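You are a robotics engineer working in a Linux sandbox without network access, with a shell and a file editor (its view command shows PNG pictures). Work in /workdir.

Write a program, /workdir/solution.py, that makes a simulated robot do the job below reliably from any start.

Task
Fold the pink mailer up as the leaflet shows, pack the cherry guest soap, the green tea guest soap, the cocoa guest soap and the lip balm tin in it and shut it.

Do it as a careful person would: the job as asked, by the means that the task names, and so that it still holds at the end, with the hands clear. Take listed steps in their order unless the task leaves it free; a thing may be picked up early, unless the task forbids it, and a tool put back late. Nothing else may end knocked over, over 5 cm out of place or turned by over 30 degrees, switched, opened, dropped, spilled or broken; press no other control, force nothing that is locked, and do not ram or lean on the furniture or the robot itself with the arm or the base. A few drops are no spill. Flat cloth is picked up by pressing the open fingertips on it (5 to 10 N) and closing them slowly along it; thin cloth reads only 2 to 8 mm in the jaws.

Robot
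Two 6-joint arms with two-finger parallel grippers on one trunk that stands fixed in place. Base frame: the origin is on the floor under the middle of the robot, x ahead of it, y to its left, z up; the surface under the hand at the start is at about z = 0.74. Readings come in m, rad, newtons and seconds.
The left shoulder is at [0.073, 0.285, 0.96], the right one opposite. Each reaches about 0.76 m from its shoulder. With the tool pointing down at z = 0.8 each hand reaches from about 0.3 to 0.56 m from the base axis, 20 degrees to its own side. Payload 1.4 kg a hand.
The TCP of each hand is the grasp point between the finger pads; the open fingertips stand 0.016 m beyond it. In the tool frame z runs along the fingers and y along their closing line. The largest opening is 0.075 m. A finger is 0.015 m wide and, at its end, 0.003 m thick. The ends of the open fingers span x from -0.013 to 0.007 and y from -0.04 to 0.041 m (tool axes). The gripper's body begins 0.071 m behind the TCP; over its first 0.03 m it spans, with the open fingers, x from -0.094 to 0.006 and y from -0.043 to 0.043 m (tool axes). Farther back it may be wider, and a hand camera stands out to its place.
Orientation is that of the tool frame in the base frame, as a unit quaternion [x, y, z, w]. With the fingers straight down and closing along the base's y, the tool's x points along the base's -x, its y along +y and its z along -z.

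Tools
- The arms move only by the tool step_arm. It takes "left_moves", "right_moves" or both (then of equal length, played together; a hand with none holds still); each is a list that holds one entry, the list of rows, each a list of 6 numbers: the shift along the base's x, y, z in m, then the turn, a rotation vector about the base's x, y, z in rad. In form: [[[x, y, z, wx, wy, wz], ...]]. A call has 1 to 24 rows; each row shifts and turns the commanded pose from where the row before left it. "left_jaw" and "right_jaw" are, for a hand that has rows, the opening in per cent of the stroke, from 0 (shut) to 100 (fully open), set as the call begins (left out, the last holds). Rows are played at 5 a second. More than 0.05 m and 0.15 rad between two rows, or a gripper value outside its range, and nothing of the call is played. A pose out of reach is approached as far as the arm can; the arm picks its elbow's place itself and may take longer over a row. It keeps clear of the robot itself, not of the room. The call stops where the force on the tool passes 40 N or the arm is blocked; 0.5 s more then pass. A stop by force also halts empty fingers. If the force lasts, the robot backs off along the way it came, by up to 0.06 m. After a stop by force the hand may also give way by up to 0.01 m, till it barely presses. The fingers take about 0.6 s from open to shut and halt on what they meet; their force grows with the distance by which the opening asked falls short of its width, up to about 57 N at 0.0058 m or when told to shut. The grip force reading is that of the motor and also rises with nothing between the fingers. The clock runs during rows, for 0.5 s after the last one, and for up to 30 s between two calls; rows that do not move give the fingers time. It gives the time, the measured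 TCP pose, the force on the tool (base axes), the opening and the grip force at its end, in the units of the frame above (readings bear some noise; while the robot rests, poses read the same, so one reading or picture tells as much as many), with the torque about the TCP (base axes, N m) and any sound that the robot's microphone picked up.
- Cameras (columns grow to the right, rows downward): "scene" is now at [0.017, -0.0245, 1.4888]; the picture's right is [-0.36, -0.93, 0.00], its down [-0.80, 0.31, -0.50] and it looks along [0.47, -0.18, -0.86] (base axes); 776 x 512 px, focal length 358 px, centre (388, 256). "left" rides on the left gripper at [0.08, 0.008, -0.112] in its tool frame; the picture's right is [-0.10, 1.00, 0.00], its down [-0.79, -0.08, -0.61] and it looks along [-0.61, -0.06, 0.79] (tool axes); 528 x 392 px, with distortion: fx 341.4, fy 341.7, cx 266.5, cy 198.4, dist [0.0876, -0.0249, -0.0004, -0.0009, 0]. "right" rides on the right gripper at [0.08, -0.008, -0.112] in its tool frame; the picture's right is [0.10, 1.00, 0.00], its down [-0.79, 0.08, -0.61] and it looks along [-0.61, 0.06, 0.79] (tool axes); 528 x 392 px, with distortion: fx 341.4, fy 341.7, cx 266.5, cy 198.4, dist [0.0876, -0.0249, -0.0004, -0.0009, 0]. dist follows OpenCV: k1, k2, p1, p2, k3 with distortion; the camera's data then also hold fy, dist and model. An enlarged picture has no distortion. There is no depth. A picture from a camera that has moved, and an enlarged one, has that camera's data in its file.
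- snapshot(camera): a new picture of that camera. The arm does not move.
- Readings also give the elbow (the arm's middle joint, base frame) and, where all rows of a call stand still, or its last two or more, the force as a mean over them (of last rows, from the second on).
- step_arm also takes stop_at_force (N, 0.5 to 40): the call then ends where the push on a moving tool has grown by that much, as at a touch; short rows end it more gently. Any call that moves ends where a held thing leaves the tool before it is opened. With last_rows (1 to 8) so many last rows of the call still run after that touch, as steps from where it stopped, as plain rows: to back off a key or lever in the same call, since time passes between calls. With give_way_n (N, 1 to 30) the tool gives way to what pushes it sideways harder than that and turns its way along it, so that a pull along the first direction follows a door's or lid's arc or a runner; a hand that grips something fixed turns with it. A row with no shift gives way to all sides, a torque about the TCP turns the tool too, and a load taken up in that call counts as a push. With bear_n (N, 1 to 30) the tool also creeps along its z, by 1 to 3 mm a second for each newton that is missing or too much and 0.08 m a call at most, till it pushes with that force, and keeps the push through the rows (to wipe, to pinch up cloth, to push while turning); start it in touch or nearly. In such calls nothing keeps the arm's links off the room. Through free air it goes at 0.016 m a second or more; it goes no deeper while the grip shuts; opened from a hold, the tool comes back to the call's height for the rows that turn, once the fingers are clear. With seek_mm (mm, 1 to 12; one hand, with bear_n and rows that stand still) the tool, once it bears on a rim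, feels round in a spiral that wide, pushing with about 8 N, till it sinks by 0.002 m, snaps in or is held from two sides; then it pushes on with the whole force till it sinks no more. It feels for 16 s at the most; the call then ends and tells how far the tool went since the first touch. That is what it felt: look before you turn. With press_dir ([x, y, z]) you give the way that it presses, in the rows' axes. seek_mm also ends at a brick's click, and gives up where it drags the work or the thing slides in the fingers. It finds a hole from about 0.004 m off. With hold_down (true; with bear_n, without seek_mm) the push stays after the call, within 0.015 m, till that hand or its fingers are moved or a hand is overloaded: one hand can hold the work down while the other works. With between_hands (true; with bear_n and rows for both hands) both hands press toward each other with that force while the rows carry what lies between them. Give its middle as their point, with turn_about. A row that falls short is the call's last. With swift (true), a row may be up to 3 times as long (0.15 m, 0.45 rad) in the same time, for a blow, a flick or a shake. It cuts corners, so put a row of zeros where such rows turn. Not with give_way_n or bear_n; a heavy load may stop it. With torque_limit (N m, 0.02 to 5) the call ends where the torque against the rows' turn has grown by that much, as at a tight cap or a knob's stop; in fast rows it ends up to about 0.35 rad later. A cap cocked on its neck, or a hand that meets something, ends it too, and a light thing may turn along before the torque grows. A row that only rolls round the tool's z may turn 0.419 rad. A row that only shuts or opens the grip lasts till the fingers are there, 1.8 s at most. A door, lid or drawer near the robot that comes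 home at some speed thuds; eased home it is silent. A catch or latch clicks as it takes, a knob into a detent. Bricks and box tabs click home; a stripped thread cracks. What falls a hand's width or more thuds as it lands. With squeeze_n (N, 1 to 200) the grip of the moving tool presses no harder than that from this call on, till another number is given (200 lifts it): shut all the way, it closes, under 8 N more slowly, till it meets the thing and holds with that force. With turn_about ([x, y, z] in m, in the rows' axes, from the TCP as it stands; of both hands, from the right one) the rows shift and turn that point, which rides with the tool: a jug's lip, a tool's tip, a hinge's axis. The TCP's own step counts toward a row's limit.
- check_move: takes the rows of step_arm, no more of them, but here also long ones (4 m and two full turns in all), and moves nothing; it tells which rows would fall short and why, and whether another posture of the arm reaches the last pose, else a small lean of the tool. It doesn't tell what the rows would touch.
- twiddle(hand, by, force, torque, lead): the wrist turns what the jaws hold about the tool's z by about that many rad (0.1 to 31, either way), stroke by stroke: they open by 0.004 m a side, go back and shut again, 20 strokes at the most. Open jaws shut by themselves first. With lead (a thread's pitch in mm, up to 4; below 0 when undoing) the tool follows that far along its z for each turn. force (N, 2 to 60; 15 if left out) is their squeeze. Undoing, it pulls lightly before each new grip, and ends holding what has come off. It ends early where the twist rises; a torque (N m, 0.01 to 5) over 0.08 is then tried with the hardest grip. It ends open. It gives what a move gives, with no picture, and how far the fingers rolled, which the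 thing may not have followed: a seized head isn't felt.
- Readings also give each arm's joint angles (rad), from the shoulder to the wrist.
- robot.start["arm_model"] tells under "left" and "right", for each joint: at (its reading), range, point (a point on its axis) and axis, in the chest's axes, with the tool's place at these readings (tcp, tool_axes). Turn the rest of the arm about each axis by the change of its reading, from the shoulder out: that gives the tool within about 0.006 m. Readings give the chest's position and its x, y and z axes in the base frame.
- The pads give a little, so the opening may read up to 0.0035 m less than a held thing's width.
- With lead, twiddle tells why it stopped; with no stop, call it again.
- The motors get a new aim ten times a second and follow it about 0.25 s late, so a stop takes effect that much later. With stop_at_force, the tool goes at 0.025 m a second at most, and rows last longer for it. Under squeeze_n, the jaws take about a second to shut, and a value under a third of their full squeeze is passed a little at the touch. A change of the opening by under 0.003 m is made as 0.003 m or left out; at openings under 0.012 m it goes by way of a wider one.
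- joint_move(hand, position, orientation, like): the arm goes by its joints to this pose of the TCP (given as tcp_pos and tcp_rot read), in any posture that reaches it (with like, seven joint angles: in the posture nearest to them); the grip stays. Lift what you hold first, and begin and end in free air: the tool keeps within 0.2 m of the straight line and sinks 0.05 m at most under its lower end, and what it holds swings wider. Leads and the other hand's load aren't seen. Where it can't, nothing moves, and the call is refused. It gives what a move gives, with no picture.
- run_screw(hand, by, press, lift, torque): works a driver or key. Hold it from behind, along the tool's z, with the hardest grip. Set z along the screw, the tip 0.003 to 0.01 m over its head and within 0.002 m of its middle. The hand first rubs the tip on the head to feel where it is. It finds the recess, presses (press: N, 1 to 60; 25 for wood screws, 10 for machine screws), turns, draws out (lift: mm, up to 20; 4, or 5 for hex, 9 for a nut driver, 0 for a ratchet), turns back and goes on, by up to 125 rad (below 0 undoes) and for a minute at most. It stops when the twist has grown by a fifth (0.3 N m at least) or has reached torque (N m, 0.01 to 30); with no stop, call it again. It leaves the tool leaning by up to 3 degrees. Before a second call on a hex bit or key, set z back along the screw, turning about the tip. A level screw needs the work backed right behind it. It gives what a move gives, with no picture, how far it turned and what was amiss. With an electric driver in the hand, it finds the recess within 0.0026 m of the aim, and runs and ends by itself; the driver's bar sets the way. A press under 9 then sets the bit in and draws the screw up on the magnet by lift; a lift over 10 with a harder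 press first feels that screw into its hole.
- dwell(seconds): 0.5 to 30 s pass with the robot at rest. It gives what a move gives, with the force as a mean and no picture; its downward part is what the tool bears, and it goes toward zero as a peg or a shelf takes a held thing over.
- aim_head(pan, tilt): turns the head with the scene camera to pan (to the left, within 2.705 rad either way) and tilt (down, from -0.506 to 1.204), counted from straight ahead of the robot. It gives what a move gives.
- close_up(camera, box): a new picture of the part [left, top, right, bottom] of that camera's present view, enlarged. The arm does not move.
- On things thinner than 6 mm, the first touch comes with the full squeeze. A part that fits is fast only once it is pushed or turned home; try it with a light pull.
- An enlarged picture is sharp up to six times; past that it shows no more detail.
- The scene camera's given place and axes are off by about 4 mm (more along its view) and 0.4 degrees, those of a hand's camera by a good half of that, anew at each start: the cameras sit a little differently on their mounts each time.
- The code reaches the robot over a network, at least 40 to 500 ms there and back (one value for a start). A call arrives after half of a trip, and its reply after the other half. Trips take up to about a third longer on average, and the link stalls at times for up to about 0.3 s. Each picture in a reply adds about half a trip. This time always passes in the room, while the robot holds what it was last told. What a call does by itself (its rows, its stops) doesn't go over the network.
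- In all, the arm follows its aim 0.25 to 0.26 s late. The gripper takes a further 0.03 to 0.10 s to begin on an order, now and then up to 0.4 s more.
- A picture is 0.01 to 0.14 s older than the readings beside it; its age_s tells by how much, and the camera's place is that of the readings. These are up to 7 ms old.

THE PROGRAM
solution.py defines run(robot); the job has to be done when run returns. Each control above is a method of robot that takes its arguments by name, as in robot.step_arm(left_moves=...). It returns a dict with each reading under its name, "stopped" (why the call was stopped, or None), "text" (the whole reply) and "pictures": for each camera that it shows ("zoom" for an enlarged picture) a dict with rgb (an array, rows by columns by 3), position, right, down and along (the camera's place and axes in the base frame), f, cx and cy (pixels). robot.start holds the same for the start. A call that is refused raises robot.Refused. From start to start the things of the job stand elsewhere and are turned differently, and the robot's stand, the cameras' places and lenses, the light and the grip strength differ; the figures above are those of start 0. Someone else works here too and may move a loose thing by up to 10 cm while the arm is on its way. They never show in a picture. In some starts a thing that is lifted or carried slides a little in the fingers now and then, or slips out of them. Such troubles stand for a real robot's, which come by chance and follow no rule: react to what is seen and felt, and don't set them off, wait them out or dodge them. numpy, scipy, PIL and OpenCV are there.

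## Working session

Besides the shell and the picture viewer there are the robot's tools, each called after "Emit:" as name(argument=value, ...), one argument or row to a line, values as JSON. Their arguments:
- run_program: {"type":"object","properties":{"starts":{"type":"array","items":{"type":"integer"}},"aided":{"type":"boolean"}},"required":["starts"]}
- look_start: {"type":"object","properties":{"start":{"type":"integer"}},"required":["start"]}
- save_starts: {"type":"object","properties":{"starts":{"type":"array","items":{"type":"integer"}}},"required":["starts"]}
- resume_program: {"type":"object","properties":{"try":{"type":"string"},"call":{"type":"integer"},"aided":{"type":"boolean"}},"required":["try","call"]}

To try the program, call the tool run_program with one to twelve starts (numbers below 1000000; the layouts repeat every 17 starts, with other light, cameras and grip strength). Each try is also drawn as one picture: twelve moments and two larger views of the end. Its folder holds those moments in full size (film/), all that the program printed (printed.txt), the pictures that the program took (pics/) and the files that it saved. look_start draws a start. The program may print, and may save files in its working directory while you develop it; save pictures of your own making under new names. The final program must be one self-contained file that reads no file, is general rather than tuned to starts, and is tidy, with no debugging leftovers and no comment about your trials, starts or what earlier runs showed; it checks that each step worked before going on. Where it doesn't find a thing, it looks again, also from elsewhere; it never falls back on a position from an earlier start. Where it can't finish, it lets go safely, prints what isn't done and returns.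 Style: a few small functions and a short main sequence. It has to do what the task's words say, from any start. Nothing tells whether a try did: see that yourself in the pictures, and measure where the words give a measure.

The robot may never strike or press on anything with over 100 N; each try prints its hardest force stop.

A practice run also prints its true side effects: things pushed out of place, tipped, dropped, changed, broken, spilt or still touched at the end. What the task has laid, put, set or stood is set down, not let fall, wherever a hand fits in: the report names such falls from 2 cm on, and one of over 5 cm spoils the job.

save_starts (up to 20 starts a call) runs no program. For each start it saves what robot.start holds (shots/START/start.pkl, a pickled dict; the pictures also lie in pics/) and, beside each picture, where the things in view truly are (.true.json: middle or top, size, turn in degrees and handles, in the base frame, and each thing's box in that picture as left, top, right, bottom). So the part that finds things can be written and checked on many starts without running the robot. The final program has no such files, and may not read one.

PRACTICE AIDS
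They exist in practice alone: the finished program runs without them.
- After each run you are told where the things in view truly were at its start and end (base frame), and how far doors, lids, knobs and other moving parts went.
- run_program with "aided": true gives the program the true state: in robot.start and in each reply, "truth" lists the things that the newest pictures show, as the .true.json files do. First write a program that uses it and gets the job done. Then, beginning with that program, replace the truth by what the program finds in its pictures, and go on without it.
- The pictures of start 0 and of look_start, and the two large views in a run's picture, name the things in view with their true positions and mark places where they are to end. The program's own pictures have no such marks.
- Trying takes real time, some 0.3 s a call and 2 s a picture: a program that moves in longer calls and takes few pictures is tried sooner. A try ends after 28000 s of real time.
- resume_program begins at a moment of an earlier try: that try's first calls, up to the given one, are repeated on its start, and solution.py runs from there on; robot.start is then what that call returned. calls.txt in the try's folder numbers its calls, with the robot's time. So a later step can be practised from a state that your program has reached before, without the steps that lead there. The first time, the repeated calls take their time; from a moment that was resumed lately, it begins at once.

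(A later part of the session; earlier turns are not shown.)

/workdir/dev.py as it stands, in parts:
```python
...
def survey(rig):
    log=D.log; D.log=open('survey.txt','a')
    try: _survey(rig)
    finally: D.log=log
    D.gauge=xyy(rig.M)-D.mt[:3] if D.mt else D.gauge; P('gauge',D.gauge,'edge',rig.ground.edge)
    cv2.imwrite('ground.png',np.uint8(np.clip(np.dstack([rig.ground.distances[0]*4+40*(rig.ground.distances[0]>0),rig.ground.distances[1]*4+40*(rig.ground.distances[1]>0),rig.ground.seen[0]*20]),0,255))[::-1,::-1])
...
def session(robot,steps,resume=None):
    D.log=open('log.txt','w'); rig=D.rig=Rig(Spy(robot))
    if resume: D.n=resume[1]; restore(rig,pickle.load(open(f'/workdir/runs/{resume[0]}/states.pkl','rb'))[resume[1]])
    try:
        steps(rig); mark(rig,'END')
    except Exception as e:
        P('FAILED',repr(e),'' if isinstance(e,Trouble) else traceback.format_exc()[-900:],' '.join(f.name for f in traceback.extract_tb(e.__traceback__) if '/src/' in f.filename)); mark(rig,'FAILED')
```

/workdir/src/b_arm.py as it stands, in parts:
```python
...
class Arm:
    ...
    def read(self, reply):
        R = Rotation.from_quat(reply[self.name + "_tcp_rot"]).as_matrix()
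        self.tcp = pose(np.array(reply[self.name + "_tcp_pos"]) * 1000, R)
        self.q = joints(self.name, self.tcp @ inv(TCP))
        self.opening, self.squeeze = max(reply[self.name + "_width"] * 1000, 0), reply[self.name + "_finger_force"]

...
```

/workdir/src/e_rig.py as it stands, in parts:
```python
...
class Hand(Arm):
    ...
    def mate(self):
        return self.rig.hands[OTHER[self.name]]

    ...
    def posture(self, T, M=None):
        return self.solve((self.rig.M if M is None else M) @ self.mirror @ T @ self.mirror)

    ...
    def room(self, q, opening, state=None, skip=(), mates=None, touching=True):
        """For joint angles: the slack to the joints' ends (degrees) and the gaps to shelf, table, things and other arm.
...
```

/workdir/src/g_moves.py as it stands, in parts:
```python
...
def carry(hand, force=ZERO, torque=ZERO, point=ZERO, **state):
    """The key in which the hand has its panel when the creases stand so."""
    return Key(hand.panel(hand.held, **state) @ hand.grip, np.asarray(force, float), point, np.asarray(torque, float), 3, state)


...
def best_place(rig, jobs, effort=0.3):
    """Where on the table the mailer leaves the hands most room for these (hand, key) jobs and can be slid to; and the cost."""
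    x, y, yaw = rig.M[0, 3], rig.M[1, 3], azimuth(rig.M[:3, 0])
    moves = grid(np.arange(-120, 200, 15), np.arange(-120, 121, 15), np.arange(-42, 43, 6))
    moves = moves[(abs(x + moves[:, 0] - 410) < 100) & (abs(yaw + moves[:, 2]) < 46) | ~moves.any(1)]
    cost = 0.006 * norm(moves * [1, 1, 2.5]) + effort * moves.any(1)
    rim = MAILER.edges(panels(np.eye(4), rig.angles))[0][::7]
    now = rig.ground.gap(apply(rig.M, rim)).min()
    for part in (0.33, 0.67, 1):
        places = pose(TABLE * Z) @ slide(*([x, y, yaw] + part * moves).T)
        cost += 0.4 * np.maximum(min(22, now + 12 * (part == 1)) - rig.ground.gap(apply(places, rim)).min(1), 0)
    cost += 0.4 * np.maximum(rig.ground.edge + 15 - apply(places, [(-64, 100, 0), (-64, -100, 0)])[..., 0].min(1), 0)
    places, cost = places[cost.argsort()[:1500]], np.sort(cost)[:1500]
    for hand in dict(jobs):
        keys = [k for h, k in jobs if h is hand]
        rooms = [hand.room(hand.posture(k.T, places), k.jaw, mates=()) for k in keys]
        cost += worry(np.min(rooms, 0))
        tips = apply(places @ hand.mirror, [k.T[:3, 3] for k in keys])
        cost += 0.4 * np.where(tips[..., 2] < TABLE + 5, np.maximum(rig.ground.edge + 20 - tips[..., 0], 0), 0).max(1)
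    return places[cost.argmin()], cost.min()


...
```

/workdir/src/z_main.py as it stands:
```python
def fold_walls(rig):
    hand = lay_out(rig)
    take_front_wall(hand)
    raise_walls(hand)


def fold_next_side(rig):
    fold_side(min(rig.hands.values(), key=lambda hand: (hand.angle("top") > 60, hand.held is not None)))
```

```bash
cd /workdir && cat src/h_walls.py src/i_sides.py src/z_main.py dev.py mock.py
```

```text
# A finger gets under the flat front wall so: it butts against the edge with one corner of its tip, then rolls over onto
# the other corner and leans, which wedges the edge up. The floor then swings up while the other hand pins the back wall.
EDGE, LEAD, TRAIL, BUTT = np.array([(-127, 50, 0), (-6, -37.5, 0), (6, -37.5, 0), (6.3, 0, -2)])


def prying(yaw, roll, lean):
    return rot(Y, -lean) @ rot(X, -roll) @ tool(yaw - 90)


def butt_keys():
    return [key(EDGE + [u, 0, z], prying(8, 0, 9), force, LEAD, jaw=75)
            for u, z, force in ((-12, 25, ZERO), (-12, 8, ZERO), (-9, -1, -3 * Z), (0, -1, BUTT))]


def wedge_keys(corner):
    return [key(corner, prying(*way), part * BUTT, TRAIL, jaw=75) for *way, part in ((8, 20, 9, 1), (-3, 28, 34, 1), (0, 28, 40, 0.8))]


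def swing_keys():
    return [key(apply(frames(np.eye(4), dict(swing=b, front=f))["front"], EDGE + [0, 4, 1]), prying(0, 25, lean),
                rot(Y, b) @ [push, 0, 1.3], [0, -jaw / 2, -depth], jaw=jaw, swing=b, back=b, front=f)
            for b, f, depth, lean, jaw, push in ((8, 3, 8, 40, 75, 3), (16, 5, 12, 40, 75, 3), (30, 8, 25, 40, 75, 2),
                                                 (44, 8, 38, 38, 25, 1), (44, 8, 38, 38, 3, 0))]


def entry_keys():
    return [butt_keys()[3], wedge_keys(EDGE + 12 * Y)[2], *swing_keys()[1:4]]


def front_jobs(hand):
    folded = Key(hand.panel("front", front=90) @ pinch((-96, 41), -23, 1), ZERO, ZERO, ZERO, 3, {})
    return [(hand, k) for k in entry_keys() + [folded]] + \
           [(hand.mate, key(p, tilt(0, *way))) for p, way in (((95, -30, 3), (15, 30)), ((175, 125, 45), (20, 55)))]


def lay_out(rig):
    """Slides the flat mailer to where a hand gets under its front wall best; returns that hand."""
    for tries in range(3):
        cost, goal, hand = min(((*best_place(rig, front_jobs(hand), 1.0)[::-1], hand) for hand in rig.hands.values()), key=lambda c: c[0])
        if np.allclose(goal, rig.M) or tries and norm(gap(rig.M, goal) * [1, 1, 1, 150, 150, 150]) < 25:
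            break
        drag(rig, goal)
        hand.park()
        inspect(hand.mate)
    return hand


def pin_back_wall(hand):
    mate, spots = hand.mate, np.array([(95, v, 2) for v in (-50, -30, -10)])
    k = key(np.repeat(spots, len(PRESSING), 0), np.tile(PRESSING, (3, 1, 1)), -17 * Z)
    k = hand.choose([k, k._replace(state=dict(swing=48, back=48, front=8))], np.repeat([0, 0.5, 1], len(PRESSING)),
                    mates=[(mate.posture(e.T), e.jaw) for e in entry_keys()])[0][0]
    arrive(hand, backed(k, up=30))
    touch_down(hand, k)
    hand.bear(k._replace(T=hand.place()), step=8, turn=0.06)


def take_front_wall(hand):
    hover, low, down, butt = butt_keys()
    hand.park()
    pin_back_wall(hand.mate)
    arrive(hand, hover)
    hand.do(low, keep=0.5)
    hand.do(down, step=5, turn=0.03)
    hand.do(butt, step=8, turn=0.06)
    hand.do(*wedge_keys(apply(hand.place(), TRAIL)), turn=0.11)
    *swing, narrow, shut = swing_keys()
    hand.do(*swing, step=20)
    hand.do(narrow, jaw=25, step=20)
    hand.do(shut, jaw=0, rest=2, squeeze_n=200)
    hand.expect(swing=47, back=47, front=6)
    hand.mate.withdraw(up=50)
    note_grip(hand, "front")


def raise_walls(hand):
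    """While the front crease is still stiff, the hand lifts the mailer so that the other gets behind the lid and overfolds
    the back wall; then it lays the floor down again and folds the front wall up."""
    mate, lifted = hand.mate, dict(lift=100, swing=46, back=22, front=0)
    stages = [under(mate, ["lid", "wing"], (185, v), push, off, **state) for v, push, off, state in (
        (128, 0, 10, lifted), *((v, 1, 0, dict(swing=50, back=back, lid=4)) for v, back in ((122, 74), (112, 98), (100, 122), (90, 143))),
        (125, 0, 25, dict(swing=0, back=88)))]
    outside, inside, *keys, clear = sweep(mate, [(backed(stages[0][0], 40), stages[0][1]), *stages], mates=())
    mate.travel(mate.posture(backed(outside, 10, 30).T))
    hand.do(carry(hand, **lifted), step=20)
    mate.do(outside, inside)
    hand.bear(carry(hand, -2 * Z, swing=50, front=5), step=20)
    mate.do(*keys, step=20, rest=40)
    hand.bearing = None
    hand.do(*[carry(hand, -Z, 200 * Y, swing=b, front=f) for b, f in ((44, 10), (25, 35), (8, 60))],
            *[carry(hand, -4 * Z, 250 * Y, swing=0, front=f) for f in (80, 91)])
    hand.expect(swing=0, back=84, front=90)
    mate.do(clear)
    hand.do(carry(hand, -2 * Z))
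    inspect(mate, back=10)
    note_grip(hand, "front")


FRONT_GRIPS = grid([-100], [30, 45], [-45, -35, -25, -15], [1, -1])
FRONT_GRIPS = pinch(FRONT_GRIPS[:, :2], *FRONT_GRIPS[:, 2:].T)
PALM = np.array([6.0, 0, -87])


def flap_keys():
    """The shut fingers slide in under the side flap, stand its outer wall up, and climb to its inner wall."""
    return [key((u, v, z), tilt(0, pitch, lean), [0, -push, 0]) for u, v, z, pitch, lean, push in (
        (-15, 200, 22, 8, 52, 0), (-15, 172, 29, 10, 52, 1), (-12, 146, 37, 14, 50, 1.5), (-5, 125, 46, 22, 42, 2),
        (5, 106, 50, 30, 28, 3), (12, 110, 100, 42, 12, 1))]


def straddle(u, v, z, jaw, pitch=50, lean=0, force=ZERO):
    """Fingers on either side of the side wall, the inner fingertip at u, v, z."""
    return key((u, v, z), tilt(0, pitch, lean), force, [0, -jaw / 2, 0], jaw=jaw)


def roll_keys():
    return [straddle(u, v, z, 75, 48, 0, [0, -inward, -down]) for u, v, z, inward, down in (
        (20, 92, 103, 3, 1), (20, 73, 90, 2, 3), (20, 62, 80, 1, 4), (20, 54, 65, 0, 3), (40, 54, 52, 0, 2))]


def close_keys():
    return [straddle(42, v, z, jaw) for v, z, jaw in ((60, 38, 66), (64, 31, 56), (70, 26, 44), (77, 23, 33), (94, 22, 12))]


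def side_jobs(hand):
    keys = [backed(flap_keys()[0], 45), *flap_keys()[::2], roll_keys()[0], roll_keys()[3], close_keys()[-1]]
    return [(hand, k) for k in keys] + [(hand.mate, carry(hand.mate, **state)) for state in ({}, dict(roll=-12))]


def hold_box(hand, jobs):
    """Has the hand take the front wall if it does not hold it, slide the box to the best place for the jobs, and press it down."""
    if hand.held != "front":
        hand.mate.park()
        take(hand, "front", FRONT_GRIPS)
    shift(hand, best_place(hand.rig, jobs(hand.mate))[0])
    hand.bear(carry(hand, -11 * Z, front=90))
    hand.expect(front=90)


def fold_ear(hand, name, end):
    first, back = hand.angle(name), hand.angle("back")
    give = end > 0 and hand.mate.angle("top") < 60
    stages = [under(hand, [name], (end * (64 + height), 99.8 + out), push, off, **{name: angle, "back": wall if give else back})
              for angle, height, out, push, off, wall in ((first, 26, 44, 0, 9, back), (first + 20, 25, 44, 2, 0, back + 5), (55, 24, 44, 2, 0, 92),
                                                          (85, 27, 42, 2, 0, 88), (122, 30, 40, 1.5, 0, 82), (154, 32, 38, 1.5, 0, 78))]
    push_round(hand, name, stages, 3)


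def raise_flap(hand):
    """The other hand tips the box so that the fingers get under the side flap."""
    mate, (first, *keys) = hand.mate, flap_keys()
    arrive(hand, backed(first, 45, 30))
    mate.bear(carry(mate, -3 * Z, -100 * X, roll=-12))
    hand.do(backed(first, 45), first)
    mate.bear(carry(mate, -12 * Z), step=15)
    for k in keys:
        hand.do(k, step=15)
    hand.do(straddle(12, 111, 102, 75, 45, 5), jaw=75)


def roll_over(hand):
    for k in roll_keys():
        hand.do(k, step=10)
    require(hand.place()[2, 3] < 63, f"the {hand.name} inner wall does not roll over")
    *keys, last = close_keys()
    for k in keys:
        hand.do(k, keep=1, jaw=k.jaw, step=8)
    hand.do(last, keep=0.5, jaw=last.jaw, step=6, rest=3, squeeze_n=200)


def lock(hand):
    """With the double wall squeezed just shut, the palm presses on its top until the tabs click into their slots."""
    for squeeze in (10, 9, 12, 8):
        hand.go(hand.q, jaw=0, rest=6, squeeze_n=squeeze)
        if hand.opening < 10.5 and hand.squeeze < 26:
            break
        hand.go(jaw=15, rest=2, squeeze_n=200)
    T, heard = hand.place(), ""
    q = hand.posture(about(T[:3, 3], rot(Y, -2)) @ T)
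    for down, up in ((15, 3), (25, 6), (35, 10)):
        hand.go(hand.leaning(q, -down * Z, PALM) + hand.leaning(q, up * Z) - q, step=4, turn=0.03, rest=1)
        heard += hand.rig.reply.get("heard") or ""
    hand.withdraw(jaw=30, up=70)
    require("click" in heard, f"the tabs of the {hand.name} wall do not click in")
    hand.expect(outer=90, top=88, inner=92, front_ear=90, back_ear=90, front=89, back=89)


def fold_side(hand):
    hold_box(hand.mate, side_jobs)
    inspect(hand)
    fold_ear(hand, "front_ear", -1)
    fold_ear(hand, "back_ear", 1)
    raise_flap(hand)
    roll_over(hand)
    lock(hand)
    hand.mate.withdraw(jaw=30, back=55)


def fold_walls(rig):
    hand = lay_out(rig)
    take_front_wall(hand)
    raise_walls(hand)


def fold_next_side(rig):
    fold_side(min(rig.hands.values(), key=lambda hand: (hand.angle("top") > 60, hand.held is not None)))
import glob,pickle,os,copy,time,sys,traceback,inspect as _ins
for _f in sorted(glob.glob('/workdir/src/*.py')): exec(compile(open(_f).read(),_f,'exec'))
np.set_printoptions(precision=1,suppress=True,linewidth=220)
SN={'front':'F','back':'B','lid':'L','tuck':'T'}
for _h in SIDE:
    for _a,_b in (('outer','o'),('top','t'),('inner','i'),('front_ear','fe'),('back_ear','be'),('wing','w')): SN[f'{_h}_{_a}']=_h[0]+_b
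def tname(n):
    n=n[12:].replace(' wall','').replace('lid wing','wing'); return 'tuck' if 'tuck' in n else n.replace(' ','_')
def xyy(M): return np.array([M[0,3],M[1,3],azimuth(M[:3,0])])
def iv(v): return '['+' '.join(f'{x:.0f}' for x in v)+']'
class D: log=sys.stdout; n=0; rig=None; seen={}; shown={}; mt=None; lastmt=None; items={}; t0=time.time(); gauge=np.zeros(3); states={}
def P(*a): print(*a,file=D.log,flush=True)
def caller():
    fr=[f.name for f in traceback.extract_stack() if '/src/' in f.filename and f.name not in ('send','play','go','do','bear','<lambda>','<listcomp>')]
    return '/'.join(fr[-2:])
def truth(r):
    for t in r.get('truth') or []:
        if t['name']=='pink mailer': D.mt=(round(t['centre'][0]*1e3),round(t['centre'][1]*1e3),round(t['yaw']+90),round(t['tilt']))
        elif 'now' in t: D.seen[tname(t['name'])]=t['now']
        elif ('soap' in t['name'] or 'tin' in t['name'] or 'board' in t['name']) and 'centre' in t and 'goal' not in t['name']: D.items[t['name']]=(*np.round(np.array(t['centre'])*1e3),t['yaw']+90,t['tilt'])
def changes():
    c={k:v for k,v in D.seen.items() if abs(v-D.shown.get(k,0))>1.4}; D.shown.update(c)
    o=' '.join(f'{SN.get(k,k)}={v:.0f}' for k,v in c.items())
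    if D.mt and (D.lastmt is None or max(abs(np.array(D.mt)-D.lastmt))>1): o+=f' M{iv(D.mt)}'; D.lastmt=D.mt
    for k,v in D.items.items():
        if k in D.shown and max(abs(np.array(v)-D.shown[k]))>3: o+=f' {k[:5]}{iv(v)}'; D.shown[k]=v
        D.shown.setdefault(k,v)
    return o
class Spy:
    def __init__(s,robot): s.robot,s.start,s.Refused=robot,robot.start,robot.Refused; truth(s.start)
    def __getattr__(s,k):
        def f(**kw):
            D.n+=1; r=getattr(s.robot,k)(**kw); truth(r); return r
        return f
_send=Rig.send
def send(s,aims,**kw):
    r=_send(s,aims,**kw); c=changes(); who=caller()
    if 'travel' in who and not c and not r: return r
    o=f'{D.n} {who} '
    for i,h in enumerate(aims):
        F=(h.push()@(s.M@h.mirror)[:3,:3])
        if i==0 or h.bearing is None: o+=f"{h.name[0]}{iv(h.place()[:3,3])}P{iv(F)}"+(f"w{h.opening:.1f}/{h.squeeze:.0f} " if 1<h.opening<72 else ' ')
    P(o+c+(f' STOP {r[:200]}' if r else '')+(f" [{s.reply['heard']}]" if s.reply.get('heard') else '')); return r
Rig.send=send
_track=track
def track(rig,views,loose={}):
    global fit
    f0=fit; res=[]
    def spyfit(*a): r=f0(*a); res.append(f'{r[2]}/{r[3]:.2f}'); return r
    fit=spyfit; before=xyy(rig.M)
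    try: ok=_track(rig,views,loose)
    finally: fit=f0
    err=xyy(rig.M)-np.array(D.mt[:3])-D.gauge if D.mt else 0
    bad=' '.join(f'{SN[k]}{rig.angles.get(k,0):.0f}({v:.0f})' for k,v in D.seen.items() if abs(rig.angles.get(k,0)-v)>5 or k in loose)
    P(f'{D.n} track {"" if ok else "FAIL"}',*res,'moved',iv(xyy(rig.M)-before),'err',err,bad,changes())
    pickle.dump((before,rig.M,rig.angles,dict(D.seen),D.mt,D.gauge,loose,[(v.picture,v.C,v.balls) for v in views]),open(f'track{D.n:03d}.pkl','wb'))
    return ok
_choose=Hand.choose
def ways(h,k):
    R=k.T[:3,:3]; return f"{np.degrees(np.arccos(-R[2,2])):.0f}>{azimuth(R[:,2]):.0f}"
def choose(s,keys,cost=0,**kw):
    r=_choose(s,keys,cost,**kw); m=np.min([s.room(s.posture(k.T),k.jaw,k.state,**kw) for k in r[0]],0)
    P(f'   choose {s.name[0]} {caller()} {r[2]:.1f}',ways(s,r[0][0]),iv(m)); return r
Hand.choose=choose
_sweep=sweep
def sweep(h,stages,**kw):
    ks=_sweep(h,stages,**kw); P('   sweep',h.name[0],*[ways(h,k) for k in ks],iv(np.min([h.room(h.posture(k.T),k.jaw,k.state,**kw) for k in ks],0))); return ks
_best=best_place
def best_place(rig,jobs,*a,**kw):
    M,c=_best(rig,jobs,*a,**kw)
    P('   place',jobs[0][0].name[0],iv(xyy(rig.M)),'->',iv(xyy(M)),f'{c:.1f}',*[iv(np.min([h.room(h.posture(k.T,M),k.jaw,mates=()) for g,k in jobs if g is h],0)[:4]) for h in dict(jobs)],f'rim {rig.ground.gap(apply(M,MAILER.edges(panels(np.eye(4),rig.angles))[0])).min():.0f}'); return M,c
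def snapshot(rig):
    return copy.deepcopy(({k:v for k,v in vars(rig).items() if k not in ('robot','reply','hands','ground')},vars(rig.ground),{n:{k:v for k,v in vars(h).items() if k not in ('rig','radii')} for n,h in rig.hands.items()},D.gauge))
def restore(rig,st):
    vars(rig).update(st[0]); vars(rig.ground).update(st[1]); D.gauge=st[3]
    for n,h in rig.hands.items(): vars(h).update(st[2][n]); h.read(rig.reply)
def mark(rig,name):
    D.states[D.n]=snapshot(rig); pickle.dump(D.states,open('states.pkl','wb')); P(f'=== {D.n} {name} t={rig.reply["clock"]:.0f} real={time.time()-D.t0:.0f}')
def marked(name):
    f=globals()[name]
    def g(a,*b,**kw):
        rig=a if isinstance(a,Rig) else a.rig; mark(rig,name+('' if a is rig else ' '+a.name)); return f(a,*b,**kw)
    globals()[name]=g
_survey=survey
def survey(rig):
    log=D.log; D.log=open('survey.txt','a')
    try: _survey(rig)
    finally: D.log=log
    D.gauge=xyy(rig.M)-D.mt[:3] if D.mt else D.gauge; P('gauge',D.gauge,'edge',rig.ground.edge)
    cv2.imwrite('ground.png',np.uint8(np.clip(np.dstack([rig.ground.distances[0]*4+40*(rig.ground.distances[0]>0),rig.ground.distances[1]*4+40*(rig.ground.distances[1]>0),rig.ground.seen[0]*20]),0,255))[::-1,::-1])
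for _n in 'survey lay_out take_front_wall raise_walls hold_box fold_ear raise_flap roll_over lock pack fold_wing fold_tuck shut_lid'.split():
    if _n in globals(): marked(_n)
def session(robot,steps,resume=None):
    D.log=open('log.txt','w'); rig=D.rig=Rig(Spy(robot))
    if resume: D.n=resume[1]; restore(rig,pickle.load(open(f'/workdir/runs/{resume[0]}/states.pkl','rb'))[resume[1]])
    try:
        steps(rig); mark(rig,'END')
    except Exception as e:
        P('FAILED',repr(e),'' if isinstance(e,Trouble) else traceback.format_exc()[-900:],' '.join(f.name for f in traceback.extract_tb(e.__traceback__) if '/src/' in f.filename)); mark(rig,'FAILED')
exec(open('/workdir/dev.py').read())
from lay import L
class Mock:
    class Refused(Exception): pass
    def __init__(s,n):
        s.start=pickle.load(open(f'/workdir/shots/{n}/start.pkl','rb')); s.r=dict(s.start); s.r['stopped']=None
        s.T={h:pose(s.r[h+'_tcp_pos'],Rotation.from_quat(s.r[h+'_tcp_rot']).as_matrix()) for h in SIDE}
    def step_arm(s,**kw):
        r=s.r=dict(s.r); k=3 if kw.get('swift') else 1; assert len({len(kw[h+'_moves'][0]) for h in SIDE if h+'_moves' in kw})==1
        for h in SIDE:
            if h+'_moves' not in kw: continue
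            rows=np.array(kw[h+'_moves'][0]); assert len(rows)<=24 and norm(rows[:,:3]).max()<.05*k and norm(rows[:,3:]).max()<.15*k,rows
            for w in rows: s.T[h]=pose(s.T[h][:3,3]+w[:3],spin(w[3:])@s.T[h][:3,:3])
            r[h+'_tcp_pos']=s.T[h][:3,3]; r[h+'_tcp_rot']=Rotation.from_matrix(s.T[h][:3,:3]).as_quat()
            if h+'_jaw' in kw: r[h+'_width']=max(kw[h+'_jaw']*.00075,.002)
        r['clock']+=len(rows)*.2+.8; r['heard']='click' if 'lock' in caller() else None; return r
def world(n):
    os.makedirs('/tmp/off',exist_ok=True); os.chdir('/tmp/off')
    rig=Rig(Spy(Mock(n))); T=L[n]; t=T['pink mailer']; rig.M=pose([*np.array(t['centre'][:2])*1e3,740],rot(Z,t['yaw']+90))
    g=rig.ground; g.seen[:]=1; g.bare[:]=1; C=g.CELLS
    edge=MAILER.edges(panels(rig.M,{}))[0][:,0].min()-30; g.bare[:,C[...,0]<edge]=0
    for a,b in (('cherry guest soap','green tea guest soap'),('cocoa guest soap','lip balm tin')):
        if a in T and b in T:
            B=pose((np.array(T[a]['centre'])+T[b]['centre'])*500,rot(Z,T[a]['yaw']+90)); p=apply(inv(B),C); g.bare[0][(abs(p[...,0])<103)&(abs(p[...,1])<43)]=0
    g.bare[:,(C[...,0]>rig.M[0,3]+300)&(C[...,1]>rig.M[1,3]+230)]=0; g.settle()
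    rig.true={k:pose(np.array(v['centre'])*1e3,rot(Z,v['yaw']+90)) for k,v in T.items() if 'soap' in k or 'tin' in k}
    return rig
look=lambda *a,**k:None
def track(rig,v,loose={}): rig.reply['clock']+=.8; return True
_lean=Arm.leaning
def leaning(s,q,*a,**k):
    r=_lean(s,q,*a,**k)
    if q.ndim>1: return r
    if (r<LOW).any() or (r>HIGH).any(): P('   ! leaned out of range',caller(),np.degrees(np.minimum(r-LOW,HIGH-r)))
    return q
Arm.leaning=leaning
def send(s,aims,**kw):
    r=_send(s,aims,**kw)
    for h,path in aims.items():
        m=h.room(np.array(path),h.opening).min(0)
        if (m<[3,8,3,2,10]).any(): P('   ! tight',h.name,caller(),iv(m))
    return r
Rig.send=send
def mark(rig,name): pass
if __name__=='__main__':
    quiet=len(sys.argv)>3
    if quiet: Hand.choose=_choose; sweep=_sweep
    for n in map(int,sys.argv[1:]):
        rig=world(n); P('#####',n); t0=time.time()
        try:
            for h in rig.hands.values(): h.park()
            for step in MOCK if 'MOCK' in globals() else (fold_walls,fold_next_side,fold_next_side): step(rig)
        except Trouble as e: P('FAILED',e,' '.join(f.name for f in traceback.extract_tb(e.__traceback__)))
        P(f'   sim {rig.reply["clock"]:.0f} cpu {time.time()-t0:.1f}')
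```

```bash
cd /workdir && python3 - <<'E'
import re
p='src/g_moves.py'; s=open(p).read()
s=s.replace("""        rooms = [hand.room(hand.posture(k.T, places), k.jaw, mates=()) for k in keys]
""","""        mates = [(hand.mate.posture(carry(hand.mate).T, places), 3)] if hand.mate.held else ()
        rooms = [hand.room(hand.posture(k.T, places), k.jaw, mates=mates) for k in keys]
""")
open(p,'w').write(s)
E
cat > solution.py <<'E'
exec(open('/workdir/dev.py').read())
def steps(rig):
    survey(rig); fold_walls(rig); fold_next_side(rig); fold_next_side(rig)
def run(robot): session(robot, steps)
E
python3 mock.py 0 6 14 15 2>&1 | cut -c1-200; cat last.sh
```

```text
##### 0
   place l [461 -183 -6] -> [446 -168 -12] 1.3 [26 69 21 57] [34 238 28 101] rim 25
   place r [461 -183 -6] -> [416 -153 18] 13.3 [4 46 21 70] [16 206 28 35] rim 5
   place l [446 -168 -12] -> [446 -168 -12] 0.2 [26 69 21 57] [34 238 28 101] rim 25
   place r [446 -168 -12] -> [416 -153 18] 13.3 [4 46 21 70] [16 206 28 35] rim 5
   place r [446 -168 -12] -> [446 -168 -12] 2.7 [31 78 26 20] [31 182 60 73] rim 25
   place l [446 -168 -12] -> [446 -168 -12] 0.3 [37 148 26 19] [41 153 64 100] rim 25
   sim 241 cpu 6.1
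##### 6
   place l [466 -187 -2] -> [451 -187 -14] 1.5 [14 75 21 66] [34 242 28 37] rim 25
   place r [466 -187 -2] -> [406 -157 16] 16.9 [6 28 21 87] [17 196 28 35] rim 5
   place l [451 -187 -14] -> [451 -187 -14] 0.3 [14 75 21 66] [34 242 28 37] rim 25
   place r [451 -187 -14] -> [406 -157 16] 17.0 [6 28 21 87] [17 196 28 35] rim 5
   ! tight right fold_walls/raise_walls [13 253 22 -4 99]
   place r [451 -187 -14] -> [451 -187 -14] 2.8 [30 77 26 20] [19 187 60 79] rim 25
   place l [451 -187 -14] -> [451 -187 -14] 0.3 [37 157 26 19] [42 155 64 96] rim 35
   sim 239 cpu 5.4
##### 14
   place l [412 -109 -19] -> [427 -94 -19] 1.3 [33 61 21 102] [40 216 28 36] rim 25
   place r [412 -109 -19] -> [442 -64 17] 1.9 [15 64 21 63] [35 232 28 35] rim 23
   place l [427 -94 -19] -> [427 -94 -19] 0.1 [33 61 21 102] [40 216 28 36] rim 25
   place r [427 -94 -19] -> [442 -64 17] 1.9 [15 64 21 63] [35 232 28 35] rim 23
   place r [427 -94 -19] -> [442 -94 -13] 3.0 [35 65 26 19] [52 178 60 107] rim 25
   place l [442 -94 -13] -> [442 -94 -13] 0.3 [36 146 26 19] [38 148 64 83] rim 45
   sim 240 cpu 5.7
##### 15
   place l [446 -94 28] -> [446 -94 -8] 1.6 [38 63 21 123] [37 239 28 52] rim 25
   place r [446 -94 28] -> [446 -79 22] 1.4 [18 81 21 52] [34 228 28 47] rim 35
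   place l [446 -79 22] -> [446 -79 -8] 1.6 [35 62 21 106] [37 239 28 57] rim 35
   place r [446 -79 22] -> [446 -79 22] 0.3 [18 81 21 52] [34 228 28 47] rim 35
   place l [446 -79 22] -> [446 -79 10] 3.0 [40 85 26 25] [34 181 60 86] rim 35
   place r [446 -79 10] -> [446 -79 -2] 0.8 [35 122 26 19] [51 176 64 109] rim 35
   sim 240 cpu 5.6
d=$(ls -d runs/* | sort | tail -1); echo $d; cat $d/log.txt; f=$(ls $d/pics/*zoom*.png 2>/dev/null | grep -v /000_); [ -n "$f" ] && python3 mont.py m ${1:-2} ${2:-600} $f
```

Emit:
run_program(
  starts=[14,1,0,9],
  aided=true,
)

```text
start 14: the program ran to its end; ended at 151 s after 107 calls; force stops 0; side effects: mailer front is still touched; picture: runs/121_start14/film.png
truly, at the start (base frame, m): pink mailer middle [0.412, -0.109, 0.741], turned -109.0 degrees; cherry guest soap middle [0.509, 0.232, 0.757], turned 64.0 degrees; pink mailer inside top [0.416, -0.11, 0.743], turned -109.0 degrees; green tea guest soap middle [0.419, 0.276, 0.757], turned 64.0 degrees; cocoa guest soap middle [0.371, -0.4, 0.757], turned -90.0 degrees; lip balm tin middle [0.471, -0.4, 0.757], turned -90.0 degrees; pink mailer right outer wall middle [0.367, -0.236, 0.741], turned to 0.0 degrees (shut 90.0, open 0.0); pink mailer right wall top middle [0.356, -0.269, 0.741], turned to 0.0 degrees (shut 90.0, open 0.0); pink mailer right inner wall middle [0.344, -0.302, 0.741], turned to 0.0 degrees (shut 90.0, open 0.0); pink mailer right back ear middle [0.458, -0.261, 0.741], turned to 0.0 degrees (shut 90.0, open 0.0); pink mailer right front ear middle [0.28, -0.199, 0.741], turned to -0.0 degrees (shut 90.0, open 0.0); sample board middle [0.421, -0.4, 0.744], turned -90.0 degrees; pink mailer back wall middle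 [0.502, -0.14, 0.741], turned to -0.0 degrees (shut 90.0, open 0.0); pink mailer front wall middle [0.322, -0.077, 0.741], turned to 0.0 degrees (shut 90.0, open 0.0); pink mailer right lid wing middle [0.554, -0.281, 0.741], turned to 0.0 degrees (shut 90.0, open 0.0); pink mailer left front ear middle [0.365, 0.044, 0.741], turned to -0.0 degrees (shut 90.0, open 0.0)
truly, at the end (base frame, m): pink mailer middle [0.415, -0.122, 0.752], turned -111.0 degrees; cherry guest soap middle [0.509, 0.232, 0.757], turned 64.0 degrees; pink mailer inside top [0.418, -0.123, 0.753], turned -111.0 degrees; green tea guest soap middle [0.419, 0.276, 0.757], turned 64.0 degrees; cocoa guest soap middle [0.371, -0.4, 0.757], turned -90.0 degrees; lip balm tin middle [0.471, -0.4, 0.757], turned -90.0 degrees; pink mailer front wall middle [0.355, -0.096, 0.783], turned to 87.5 degrees (shut 90.0, open 0.0); pink mailer left front ear middle [0.397, 0.024, 0.769], turned to -6.6 degrees (shut 90.0, open 0.0); pink mailer left outer wall middle [0.462, 0.004, 0.742], turned to 5.6 degrees (shut 90.0, open 0.0); pink mailer left wall top middle [0.474, 0.036, 0.742], turned to 0.5 degrees (shut 90.0, open 0.0); pink mailer right front ear middle [0.305, -0.214, 0.794], turned to -10.2 degrees (shut 90.0, open 0.0); pink mailer right inner wall middle [0.344, -0.309, 0.788], turned to 0.1 degrees (shut 90.0, open 0.0); pink mailer right wall top middle [0.356, -0.278, 0.779], turned to -0.2 degrees (shut 90.0, open 0.0); pink mailer back wall middle [0.503, -0.155, 0.761], turned to 17.7 degrees (shut 90.0, open 0.0); pink mailer left inner wall middle [0.487, 0.068, 0.742], turned to 0.3 degrees (shut 90.0, open 0.0); pink mailer left back ear middle [0.546, -0.034, 0.75], turned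 to 4.3 degrees (shut 90.0, open 0.0)
truly, parts that move: pink mailer right outer wall turns from 90 (shut) to 0 (open) degrees: 0 at the start, -1.8 to 12.5 on the way, 10.2 at the end; pink mailer right wall top turns from 90 (shut) to 0 (open) degrees: 0 at the start, -1.4 to 0 on the way, -0.2 at the end; pink mailer right inner wall turns from 90 (shut) to 0 (open) degrees: 0 at the start, -1.1 to 0.1 on the way, 0.1 at the end; pink mailer right back ear turns from 90 (shut) to 0 (open) degrees: 0 at the start, 0 to 0 on the way, 0 at the end; pink mailer right front ear turns from 90 (shut) to 0 (open) degrees: -0 at the start, -10.6 to -0 on the way, -10.2 at the end; pink mailer back wall turns from 90 (shut) to 0 (open) degrees: -0 at the start, -0 to 47.1 on the way, 17.7 at the end; pink mailer front wall turns from 90 (shut) to 0 (open) degrees: 0 at the start, 0 to 87.5 on the way, 87.5 at the end; pink mailer right lid wing turns from 90 (shut) to 0 (open) degrees: 0 at the start, -0.4 to 0 on the way, -0.3 at the end

start 1: the program ran to its end; ended at 82 s after 63 calls; force stops 0; side effects: mailer back is still touched; picture: runs/121_start1/film.png
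truly, at the start (base frame, m): pink mailer middle [0.461, 0.047, 0.741], turned -68.0 degrees; cherry guest soap middle [0.43, 0.373, 0.757], turned -103.0 degrees; pink mailer inside top [0.465, 0.048, 0.743], turned -68.0 degrees; green tea guest soap middle [0.527, 0.349, 0.757], turned -103.0 degrees; cocoa guest soap middle [0.421, -0.3, 0.757], turned -90.0 degrees; lip balm tin middle [0.521, -0.3, 0.757], turned -90.0 degrees; pink mailer left inner wall middle [0.384, 0.236, 0.741], turned to 0.0 degrees (shut 90.0, open 0.0); pink mailer left wall top middle [0.397, 0.204, 0.741], turned to 0.0 degrees (shut 90.0, open 0.0); pink mailer left outer wall middle [0.41, 0.172, 0.741], turned to 0.0 degrees (shut 90.0, open 0.0); pink mailer front wall middle [0.373, 0.011, 0.741], turned to 0.0 degrees (shut 90.0, open 0.0); pink mailer right front ear middle [0.422, -0.108, 0.741], turned to -0.0 degrees (shut 90.0, open 0.0); pink mailer left front ear middle [0.325, 0.131, 0.741], turned to -0.0 degrees (shut 90.0, open 0.0); pink mailer left back ear middle [0.5, 0.201, 0.741], turned to 0.0 degrees (shut 90.0, open 0.0); order board middle [0.479, 0.361, 0.744], turned -103.0 degrees; pink mailer right outer wall middle [0.512, -0.078, 0.741], turned to 0.0 degrees (shut 90.0, open 0.0); pink mailer right wall top middle [0.525, -0.111, 0.741], turned to 0.0 degrees (shut 90.0, open 0.0)
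truly, at the end (base frame, m): pink mailer middle [0.461, 0.047, 0.742], turned -68.0 degrees; cherry guest soap middle [0.43, 0.373, 0.757], turned -103.0 degrees; pink mailer inside top [0.465, 0.048, 0.743], turned -68.0 degrees; green tea guest soap middle [0.527, 0.349, 0.757], turned -103.0 degrees; cocoa guest soap middle [0.421, -0.3, 0.757], turned -90.0 degrees; lip balm tin middle [0.521, -0.3, 0.757], turned -90.0 degrees; pink mailer back wall middle [0.55, 0.083, 0.741], turned to 0.0 degrees (shut 90.0, open 0.0); pink mailer front wall middle [0.373, 0.011, 0.742], turned to -0.0 degrees (shut 90.0, open 0.0); pink mailer right front ear middle [0.422, -0.108, 0.742], turned to 0.0 degrees (shut 90.0, open 0.0); pink mailer right back ear middle [0.597, -0.037, 0.742], turned to 0.0 degrees (shut 90.0, open 0.0); pink mailer lid middle [0.637, 0.118, 0.742], turned to 0.0 degrees (shut 90.0, open 0.0); pink mailer right lid wing middle [0.682, 0.011, 0.742], turned to 0.0 degrees (shut 90.0, open 0.0); pink mailer right outer wall middle [0.512, -0.078, 0.742], turned to 0.0 degrees (shut 90.0, open 0.0); pink mailer right wall top middle [0.525, -0.111, 0.742], turned to -0.0 degrees (shut 90.0, open 0.0); pink mailer left back ear middle [0.5, 0.201, 0.742], turned to 0.0 degrees (shut 90.0, open 0.0); pink mailer right inner wall middle [0.538, -0.143, 0.742], turned to -0.0 degrees (shut 90.0, open 0.0)
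truly, parts that move: pink mailer left inner wall turns from 90 (shut) to 0 (open) degrees: 0 at the start, 0 to 0 on the way, 0 at the end; pink mailer left wall top turns from 90 (shut) to 0 (open) degrees: 0 at the start, 0 to 0 on the way, 0 at the end; pink mailer left outer wall turns from 90 (shut) to 0 (open) degrees: 0 at the start, 0 to 0 on the way, 0 at the end; pink mailer front wall turns from 90 (shut) to 0 (open) degrees: 0 at the start, 0 to 0 on the way, -0 at the end; pink mailer right front ear turns from 90 (shut) to 0 (open) degrees: -0 at the start, -0 to -0 on the way, 0 at the end; pink mailer left front ear turns from 90 (shut) to 0 (open) degrees: -0 at the start, -0 to -0 on the way, -0 at the end; pink mailer left back ear turns from 90 (shut) to 0 (open) degrees: 0 at the start, 0 to 0 on the way, 0 at the end; pink mailer right outer wall turns from 90 (shut) to 0 (open) degrees: 0 at the start, 0 to 0 on the way, 0 at the end

start 0: the program ran to its end; ended at 154 s after 110 calls; force stops 0; side effects: mailer back is still touched; picture: runs/121_start0/film.png
truly, at the start (base frame, m): pink mailer middle [0.461, -0.183, 0.741], turned -96.0 degrees; cherry guest soap middle [0.39, 0.135, 0.757], turned -88.0 degrees; pink mailer inside top [0.465, -0.183, 0.743], turned -96.0 degrees; green tea guest soap middle [0.489, 0.139, 0.757], turned -88.0 degrees; cocoa guest soap middle [0.352, -0.506, 0.757], turned -110.0 degrees; lip balm tin middle [0.446, -0.54, 0.757], turned -110.0 degrees; pink mailer right front ear middle [0.354, -0.301, 0.741], turned to -0.0 degrees (shut 90.0, open 0.0); pink mailer left front ear middle [0.38, -0.045, 0.741], turned to -0.0 degrees (shut 90.0, open 0.0); pink mailer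 right wall top middle [0.444, -0.352, 0.741], turned to 0.0 degrees (shut 90.0, open 0.0); pink mailer right outer wall middle [0.448, -0.317, 0.741], turned to 0.0 degrees (shut 90.0, open 0.0); pink mailer right inner wall middle [0.441, -0.386, 0.741], turned to 0.0 degrees (shut 90.0, open 0.0); pink mailer front wall middle [0.366, -0.173, 0.741], turned to 0.0 degrees (shut 90.0, open 0.0); order board middle [0.439, 0.137, 0.744], turned -88.0 degrees; pink mailer left wall top middle [0.478, -0.014, 0.741], turned to 0.0 degrees (shut 90.0, open 0.0); pink mailer left inner wall middle [0.481, 0.021, 0.741], turned to 0.0 degrees (shut 90.0, open 0.0); sample board middle [0.399, -0.523, 0.744], turned -110.0 degrees
truly, at the end (base frame, m): pink mailer middle [0.459, -0.181, 0.742], turned -96.0 degrees; cherry guest soap middle [0.39, 0.135, 0.757], turned -88.0 degrees; pink mailer inside top [0.463, -0.182, 0.743], turned -96.0 degrees; green tea guest soap middle [0.489, 0.139, 0.757], turned -88.0 degrees; cocoa guest soap middle [0.352, -0.506, 0.757], turned -110.0 degrees; lip balm tin middle [0.446, -0.54, 0.757], turned -110.0 degrees; pink mailer back wall middle [0.554, -0.192, 0.741], turned to -0.0 degrees (shut 90.0, open 0.0); pink mailer left front ear middle [0.379, -0.043, 0.742], turned to 0.0 degrees (shut 90.0, open 0.0); pink mailer left back ear middle [0.567, -0.064, 0.742], turned to 0.0 degrees (shut 90.0, open 0.0); pink mailer lid middle [0.647, -0.202, 0.741], turned to 0.0 degrees (shut 90.0, open 0.0); pink mailer front wall middle [0.364, -0.171, 0.742], turned to -0.0 degrees (shut 90.0, open 0.0); pink mailer left lid wing middle [0.661, -0.087, 0.742], turned to 0.0 degrees (shut 90.0, open 0.0); pink mailer left outer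 wall middle [0.474, -0.047, 0.742], turned to 0.0 degrees (shut 90.0, open 0.0); pink mailer left wall top middle [0.477, -0.013, 0.742], turned to -0.0 degrees (shut 90.0, open 0.0); pink mailer right back ear middle [0.539, -0.32, 0.742], turned to 0.2 degrees (shut 90.0, open 0.0); pink mailer left inner wall middle [0.481, 0.021, 0.742], turned to -0.0 degrees (shut 90.0, open 0.0)
truly, parts that move: pink mailer right front ear turns from 90 (shut) to 0 (open) degrees: -0 at the start, -0 to -0 on the way, 0 at the end; pink mailer left front ear turns from 90 (shut) to 0 (open) degrees: -0 at the start, -0 to -0 on the way, 0 at the end; pink mailer right wall top turns from 90 (shut) to 0 (open) degrees: 0 at the start, 0 to 0 on the way, 0 at the end; pink mailer right outer wall turns from 90 (shut) to 0 (open) degrees: 0 at the start, 0 to 0 on the way, -0 at the end; pink mailer right inner wall turns from 90 (shut) to 0 (open) degrees: 0 at the start, 0 to 0 on the way, 0 at the end; pink mailer front wall turns from 90 (shut) to 0 (open) degrees: 0 at the start, 0 to 0 on the way, -0 at the end; pink mailer left wall top turns from 90 (shut) to 0 (open) degrees: 0 at the start, 0 to 0 on the way, -0 at the end; pink mailer left inner wall turns from 90 (shut) to 0 (open) degrees: 0 at the start, 0 to 0 on the way, -0 at the end

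start 9: the program ran to its end; ended at 297 s after 179 calls; force stops 0; side effects: mailer front is still touched; picture: runs/121_start9/film.png
truly, at the start (base frame, m): pink mailer middle [0.384, -0.077, 0.741], turned -68.0 degrees; cherry guest soap middle [0.445, 0.204, 0.757], turned -92.0 degrees; pink mailer inside top [0.388, -0.076, 0.743], turned -68.0 degrees; green tea guest soap middle [0.545, 0.201, 0.757], turned -92.0 degrees; cocoa guest soap middle [0.438, -0.454, 0.757], turned -63.0 degrees; lip balm tin middle [0.528, -0.41, 0.757], turned -63.0 degrees; pink mailer right front ear middle [0.344, -0.231, 0.741], turned to -0.0 degrees (shut 90.0, open 0.0); pink mailer left wall top middle [0.321, 0.081, 0.741], turned to 0.0 degrees (shut 90.0, open 0.0); pink mailer left front ear middle [0.249, 0.007, 0.741], turned to -0.0 degrees (shut 90.0, open 0.0); pink mailer left outer wall middle [0.334, 0.048, 0.741], turned to 0.0 degrees (shut 90.0, open 0.0); pink mailer left inner wall middle [0.308, 0.113, 0.741], turned to 0.0 degrees (shut 90.0, open 0.0); pink mailer right outer wall middle [0.434, -0.202, 0.741], turned to 0.0 degrees (shut 90.0, open 0.0); pink mailer right wall top middle [0.447, -0.235, 0.741], turned to 0.0 degrees (shut 90.0, open 0.0); pink mailer right inner wall middle [0.46, -0.267, 0.741], turned to 0.0 degrees (shut 90.0, open 0.0); pink mailer front wall middle [0.296, -0.112, 0.741], turned to 0.0 degrees (shut 90.0, open 0.0); pink mailer left back ear middle [0.424, 0.077, 0.741], turned to 0.0 degrees (shut 90.0, open 0.0)
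truly, at the end (base frame, m): pink mailer middle [0.42, -0.138, 0.741], turned -109.0 degrees; cherry guest soap middle [0.45, 0.208, 0.757], turned -89.0 degrees; pink mailer inside top [0.424, -0.139, 0.743], turned -109.0 degrees; green tea guest soap middle [0.545, 0.201, 0.757], turned -92.0 degrees; cocoa guest soap middle [0.438, -0.454, 0.757], turned -63.0 degrees; lip balm tin middle [0.528, -0.41, 0.757], turned -63.0 degrees; pink mailer front wall middle [0.359, -0.117, 0.773], turned to 88.6 degrees (shut 90.0, open 0.0); pink mailer right front ear middle [0.316, -0.238, 0.772], turned to -1.2 degrees (shut 90.0, open 0.0); pink mailer right outer wall middle [0.376, -0.265, 0.742], turned to 0.6 degrees (shut 90.0, open 0.0); pink mailer right wall top middle [0.364, -0.298, 0.742], turned to 0.1 degrees (shut 90.0, open 0.0); pink mailer left front ear middle [0.418, -0.034, 0.772], turned to 93.8 degrees (shut 90.0, open 0.0); pink mailer back wall middle [0.51, -0.169, 0.748], turned to 12.3 degrees (shut 90.0, open 0.0); pink mailer right inner wall middle [0.353, -0.331, 0.743], turned to -0.0 degrees (shut 90.0, open 0.0); pink mailer right back ear middle [0.466, -0.29, 0.749], turned to 1.3 degrees (shut 90.0, open 0.0); pink mailer left inner wall middle [0.487, 0.055, 0.743], turned to 1.1 degrees (shut 90.0, open 0.0); pink mailer left wall top middle [0.476, 0.022, 0.742], turned to 1.0 degrees (shut 90.0, open 0.0)
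truly, parts that move: pink mailer right front ear turns from 90 (shut) to 0 (open) degrees: -0 at the start, -3.4 to -0 on the way, -1.2 at the end; pink mailer left wall top turns from 90 (shut) to 0 (open) degrees: 0 at the start, 0 to 1 on the way, 1 at the end; pink mailer left front ear turns from 90 (shut) to 0 (open) degrees: -0 at the start, -0 to 163 on the way, 93.8 at the end; pink mailer left outer wall turns from 90 (shut) to 0 (open) degrees: 0 at the start, 0 to 5.4 on the way, 0.2 at the end; pink mailer left inner wall turns from 90 (shut) to 0 (open) degrees: 0 at the start, 0 to 1.1 on the way, 1.1 at the end; pink mailer right outer wall turns from 90 (shut) to 0 (open) degrees: 0 at the start, 0 to 2.6 on the way, 0.6 at the end; pink mailer right wall top turns from 90 (shut) to 0 (open) degrees: 0 at the start, 0 to 0.1 on the way, 0.1 at the end; pink mailer right inner wall turns from 90 (shut) to 0 (open) degrees: 0 at the start, 0 to 0 on the way, -0 at the end
```

```bash
cd /workdir && for s in 14 1; do echo "#### $s"; cut -c1-220 runs/121_start$s/log.txt; done
```

```text
#### 14
=== 0 survey t=0 real=0
gauge [ 1.3 -3.1 -0.4] edge 250.0
=== 51 lay_out t=65 real=72
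   place l [413 -112 -19] -> [428 -97 -19] 1.3 [33 59 21 107] [37 219 28 36] rim 25
   place r [413 -112 -19] -> [443 -52 11] 1.9 [16 64 21 94] [33 231 28 36] rim 23
   choose l lay_out/drag 0.4 30>-40 [18 248 27 24 99]
   choose r lay_out/drag 0.1 20>-100 [40 255 31 28 99]
54 track  384/0.78 moved [-1 -1 -0] err [-0.5 -1.3 -0.2]  
57 track  337/0.69 moved [1 3 0] err [0.3 1.2 0.1]  
58 drag/touch_down l[143 126 18]P[4 -1 -6] 
59 drag/touch_down l[133 128 2]P[2 -0 -6] 
60 drag/touch_down r[144 130 14]P[0 -1 -5] 
61 drag/touch_down r[137 131 2]P[0 -0 -4] 
62 lay_out/drag l[134 130 2]P[2 1 -5] r[137 129 1]P[1 -3 -5] 
63 drag/withdraw l[119 112 39]P[-2 1 4] 
64 drag/withdraw r[126 148 44]P[0 -0 1] 
68 track  424/0.73 moved [-15 -14 0] err [0.3 0.7 0.1]  
   place l [414 -111 -19] -> [429 -96 -19] 1.3 [33 59 21 107] [37 220 28 36] rim 25
   place r [414 -111 -19] -> [444 -51 11] 1.9 [16 64 21 94] [33 231 28 36] rim 23
=== 68 take_front_wall left t=90 real=97
   choose r take_front_wall/pin_back_wall 0.0 30>-100 [42 264 31 28 80]
72 track  289/0.65 moved [-0 -0 -0] err [0.1 0.3 0.1]  
73 pin_back_wall/touch_down r[100 -52 18]P[0 -2 -3] 
74 pin_back_wall/touch_down r[95 -49 6]P[0 -1 -5] 
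75 take_front_wall/pin_back_wall r[94 -47 4]P[-0 -0 -17] 
78 track  301/0.77 moved [-0 -0 -0] err [-0.4  0.1  0. ]  
79 fold_walls/take_front_wall l[-98 57 20]P[1 0 -3] 
80 fold_walls/take_front_wall l[-103 62 5]P[1 0 -2] 
81 fold_walls/take_front_wall l[-88 61 7]P[6 0 -2] 
82 fold_walls/take_front_wall l[-94 56 29]P[-1 3 6] B=2 M[412 -109 -19 2]
83 fold_walls/take_front_wall l[-68 51 89]P[2 0 3] B=22 F=6 M[417 -111 -19 23]
84 fold_walls/take_front_wall l[-37 42 121]P[1 -0 0]w25.3/0 B=44 M[430 -116 -19 44]
85 fold_walls/take_front_wall l[-40 40 120]P[2 -1 0]w2.1/59 B=47 M[432 -117 -19 47]
86 take_front_wall/withdraw r[92 -48 45]P[0 0 0] B=37 L=5 M[440 -123 -19 44]
=== 86 raise_walls left t=115 real=142
   sweep r 60>-60 60>-60 70>-80 70>-80 60>-100 40>-120 40>-100 [15 159 29 3 99]
88 raise_walls/travel r[137 164 68]P[-1 2 2] ro=-2
89 fold_walls/raise_walls l[-47 41 203]P[-5 2 5]w2.1/59 F=1 M[428 -115 -19 47]
90 fold_walls/raise_walls r[156 128 21]P[0 -0 -0] B=24 L=2
91 fold_walls/raise_walls l[-38 42 133]P[3 -1 -5]w2.4/59 ro=-0 B=30 F=16 M[437 -128 -21 38]
92 fold_walls/raise_walls r[56 89 118]P[-0 1 0] ro=12 B=32 M[431 -132 -24 39]
93 fold_walls/raise_walls r[56 89 118]P[-0 1 0] 
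94 fold_walls/raise_walls r[56 89 118]P[-0 1 0] 
95 fold_walls/raise_walls l[-59 37 38]P[-3 -0 -0]w2.2/59 B=18 F=87 lfe=-7 lo=6 M[414 -123 -21 6]
96 fold_walls/raise_walls r[101 124 115]P[1 1 1] ro=11
97 fold_walls/raise_walls l[-58 38 38]P[-1 -1 -3]w2.2/59 
99 view_from/travel r[-1 168 190]P[-1 3 2] rfe=-11
101 track FAIL 123/0.29 23/0.06 moved [0 0 0] err [-3.4 13.1  2. ] ro0(10) rfe-0(-11) B84(18) lfe0(-6) lo0(6) 
102 view_from/travel r[-27 164 195]P[0 0 -2] lbe=4
104 track FAIL 65/0.15 21/0.06 moved [0 0 0] err [-3.4 13.1  2. ] ro0(10) rfe-0(-10) B84(18) lfe0(-7) lo0(6) 
107 track FAIL 109/0.23 20/0.05 moved [0 0 0] err [-3.4 13.1  2. ] ro0(10) rfe-0(-10) B84(18) lfe0(-7) lo0(6) 
FAILED Trouble('the mailer is not found')  fold_walls raise_walls inspect
=== 107 FAILED t=150 real=235
#### 1
=== 0 survey t=0 real=0
gauge [5.9 4.9 0.9] edge 300.0
=== 50 lay_out t=62 real=70
   place l [467 52 23] -> [452 7 -7] 1.8 [20 59 21 131] [32 246 28 41] rim 25
   place r [467 52 23] -> [467 52 23] 0.1 [35 100 21 73] [45 236 28 36] rim 23
=== 50 take_front_wall right t=62 real=70
   choose l take_front_wall/pin_back_wall 0.1 40>-100 [30 273 27 24 74]
54 track  305/0.70 moved [-0 -0 0] err [-0.3 -0.1  0. ]  
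55 pin_back_wall/touch_down l[101 -51 20]P[-0 -2 -2] 
56 pin_back_wall/touch_down l[95 -48 6]P[0 -1 -4] 
57 take_front_wall/pin_back_wall l[95 -43 2]P[-0 0 -16] 
60 track  296/0.77 moved [0 -0 -0] err [-0.3 -0.1 -0. ]  
61 fold_walls/take_front_wall r[-104 59 16]P[1 1 -2] 
62 fold_walls/take_front_wall r[-103 60 5]P[1 0 -3] 
63 fold_walls/take_front_wall r[-93 57 7]P[0 0 0]  STOP stopped in row 9 (left hand): the arm was blocked (hand on something outside); the commanded pose is now the measured one
FAILED Trouble('stopped in row 9 (left hand): the arm was blocked (hand on something outside); the commanded pose is now the measured one')  fold_walls take_front_wall do go play require
=== 63 FAILED t=82 real=98
```

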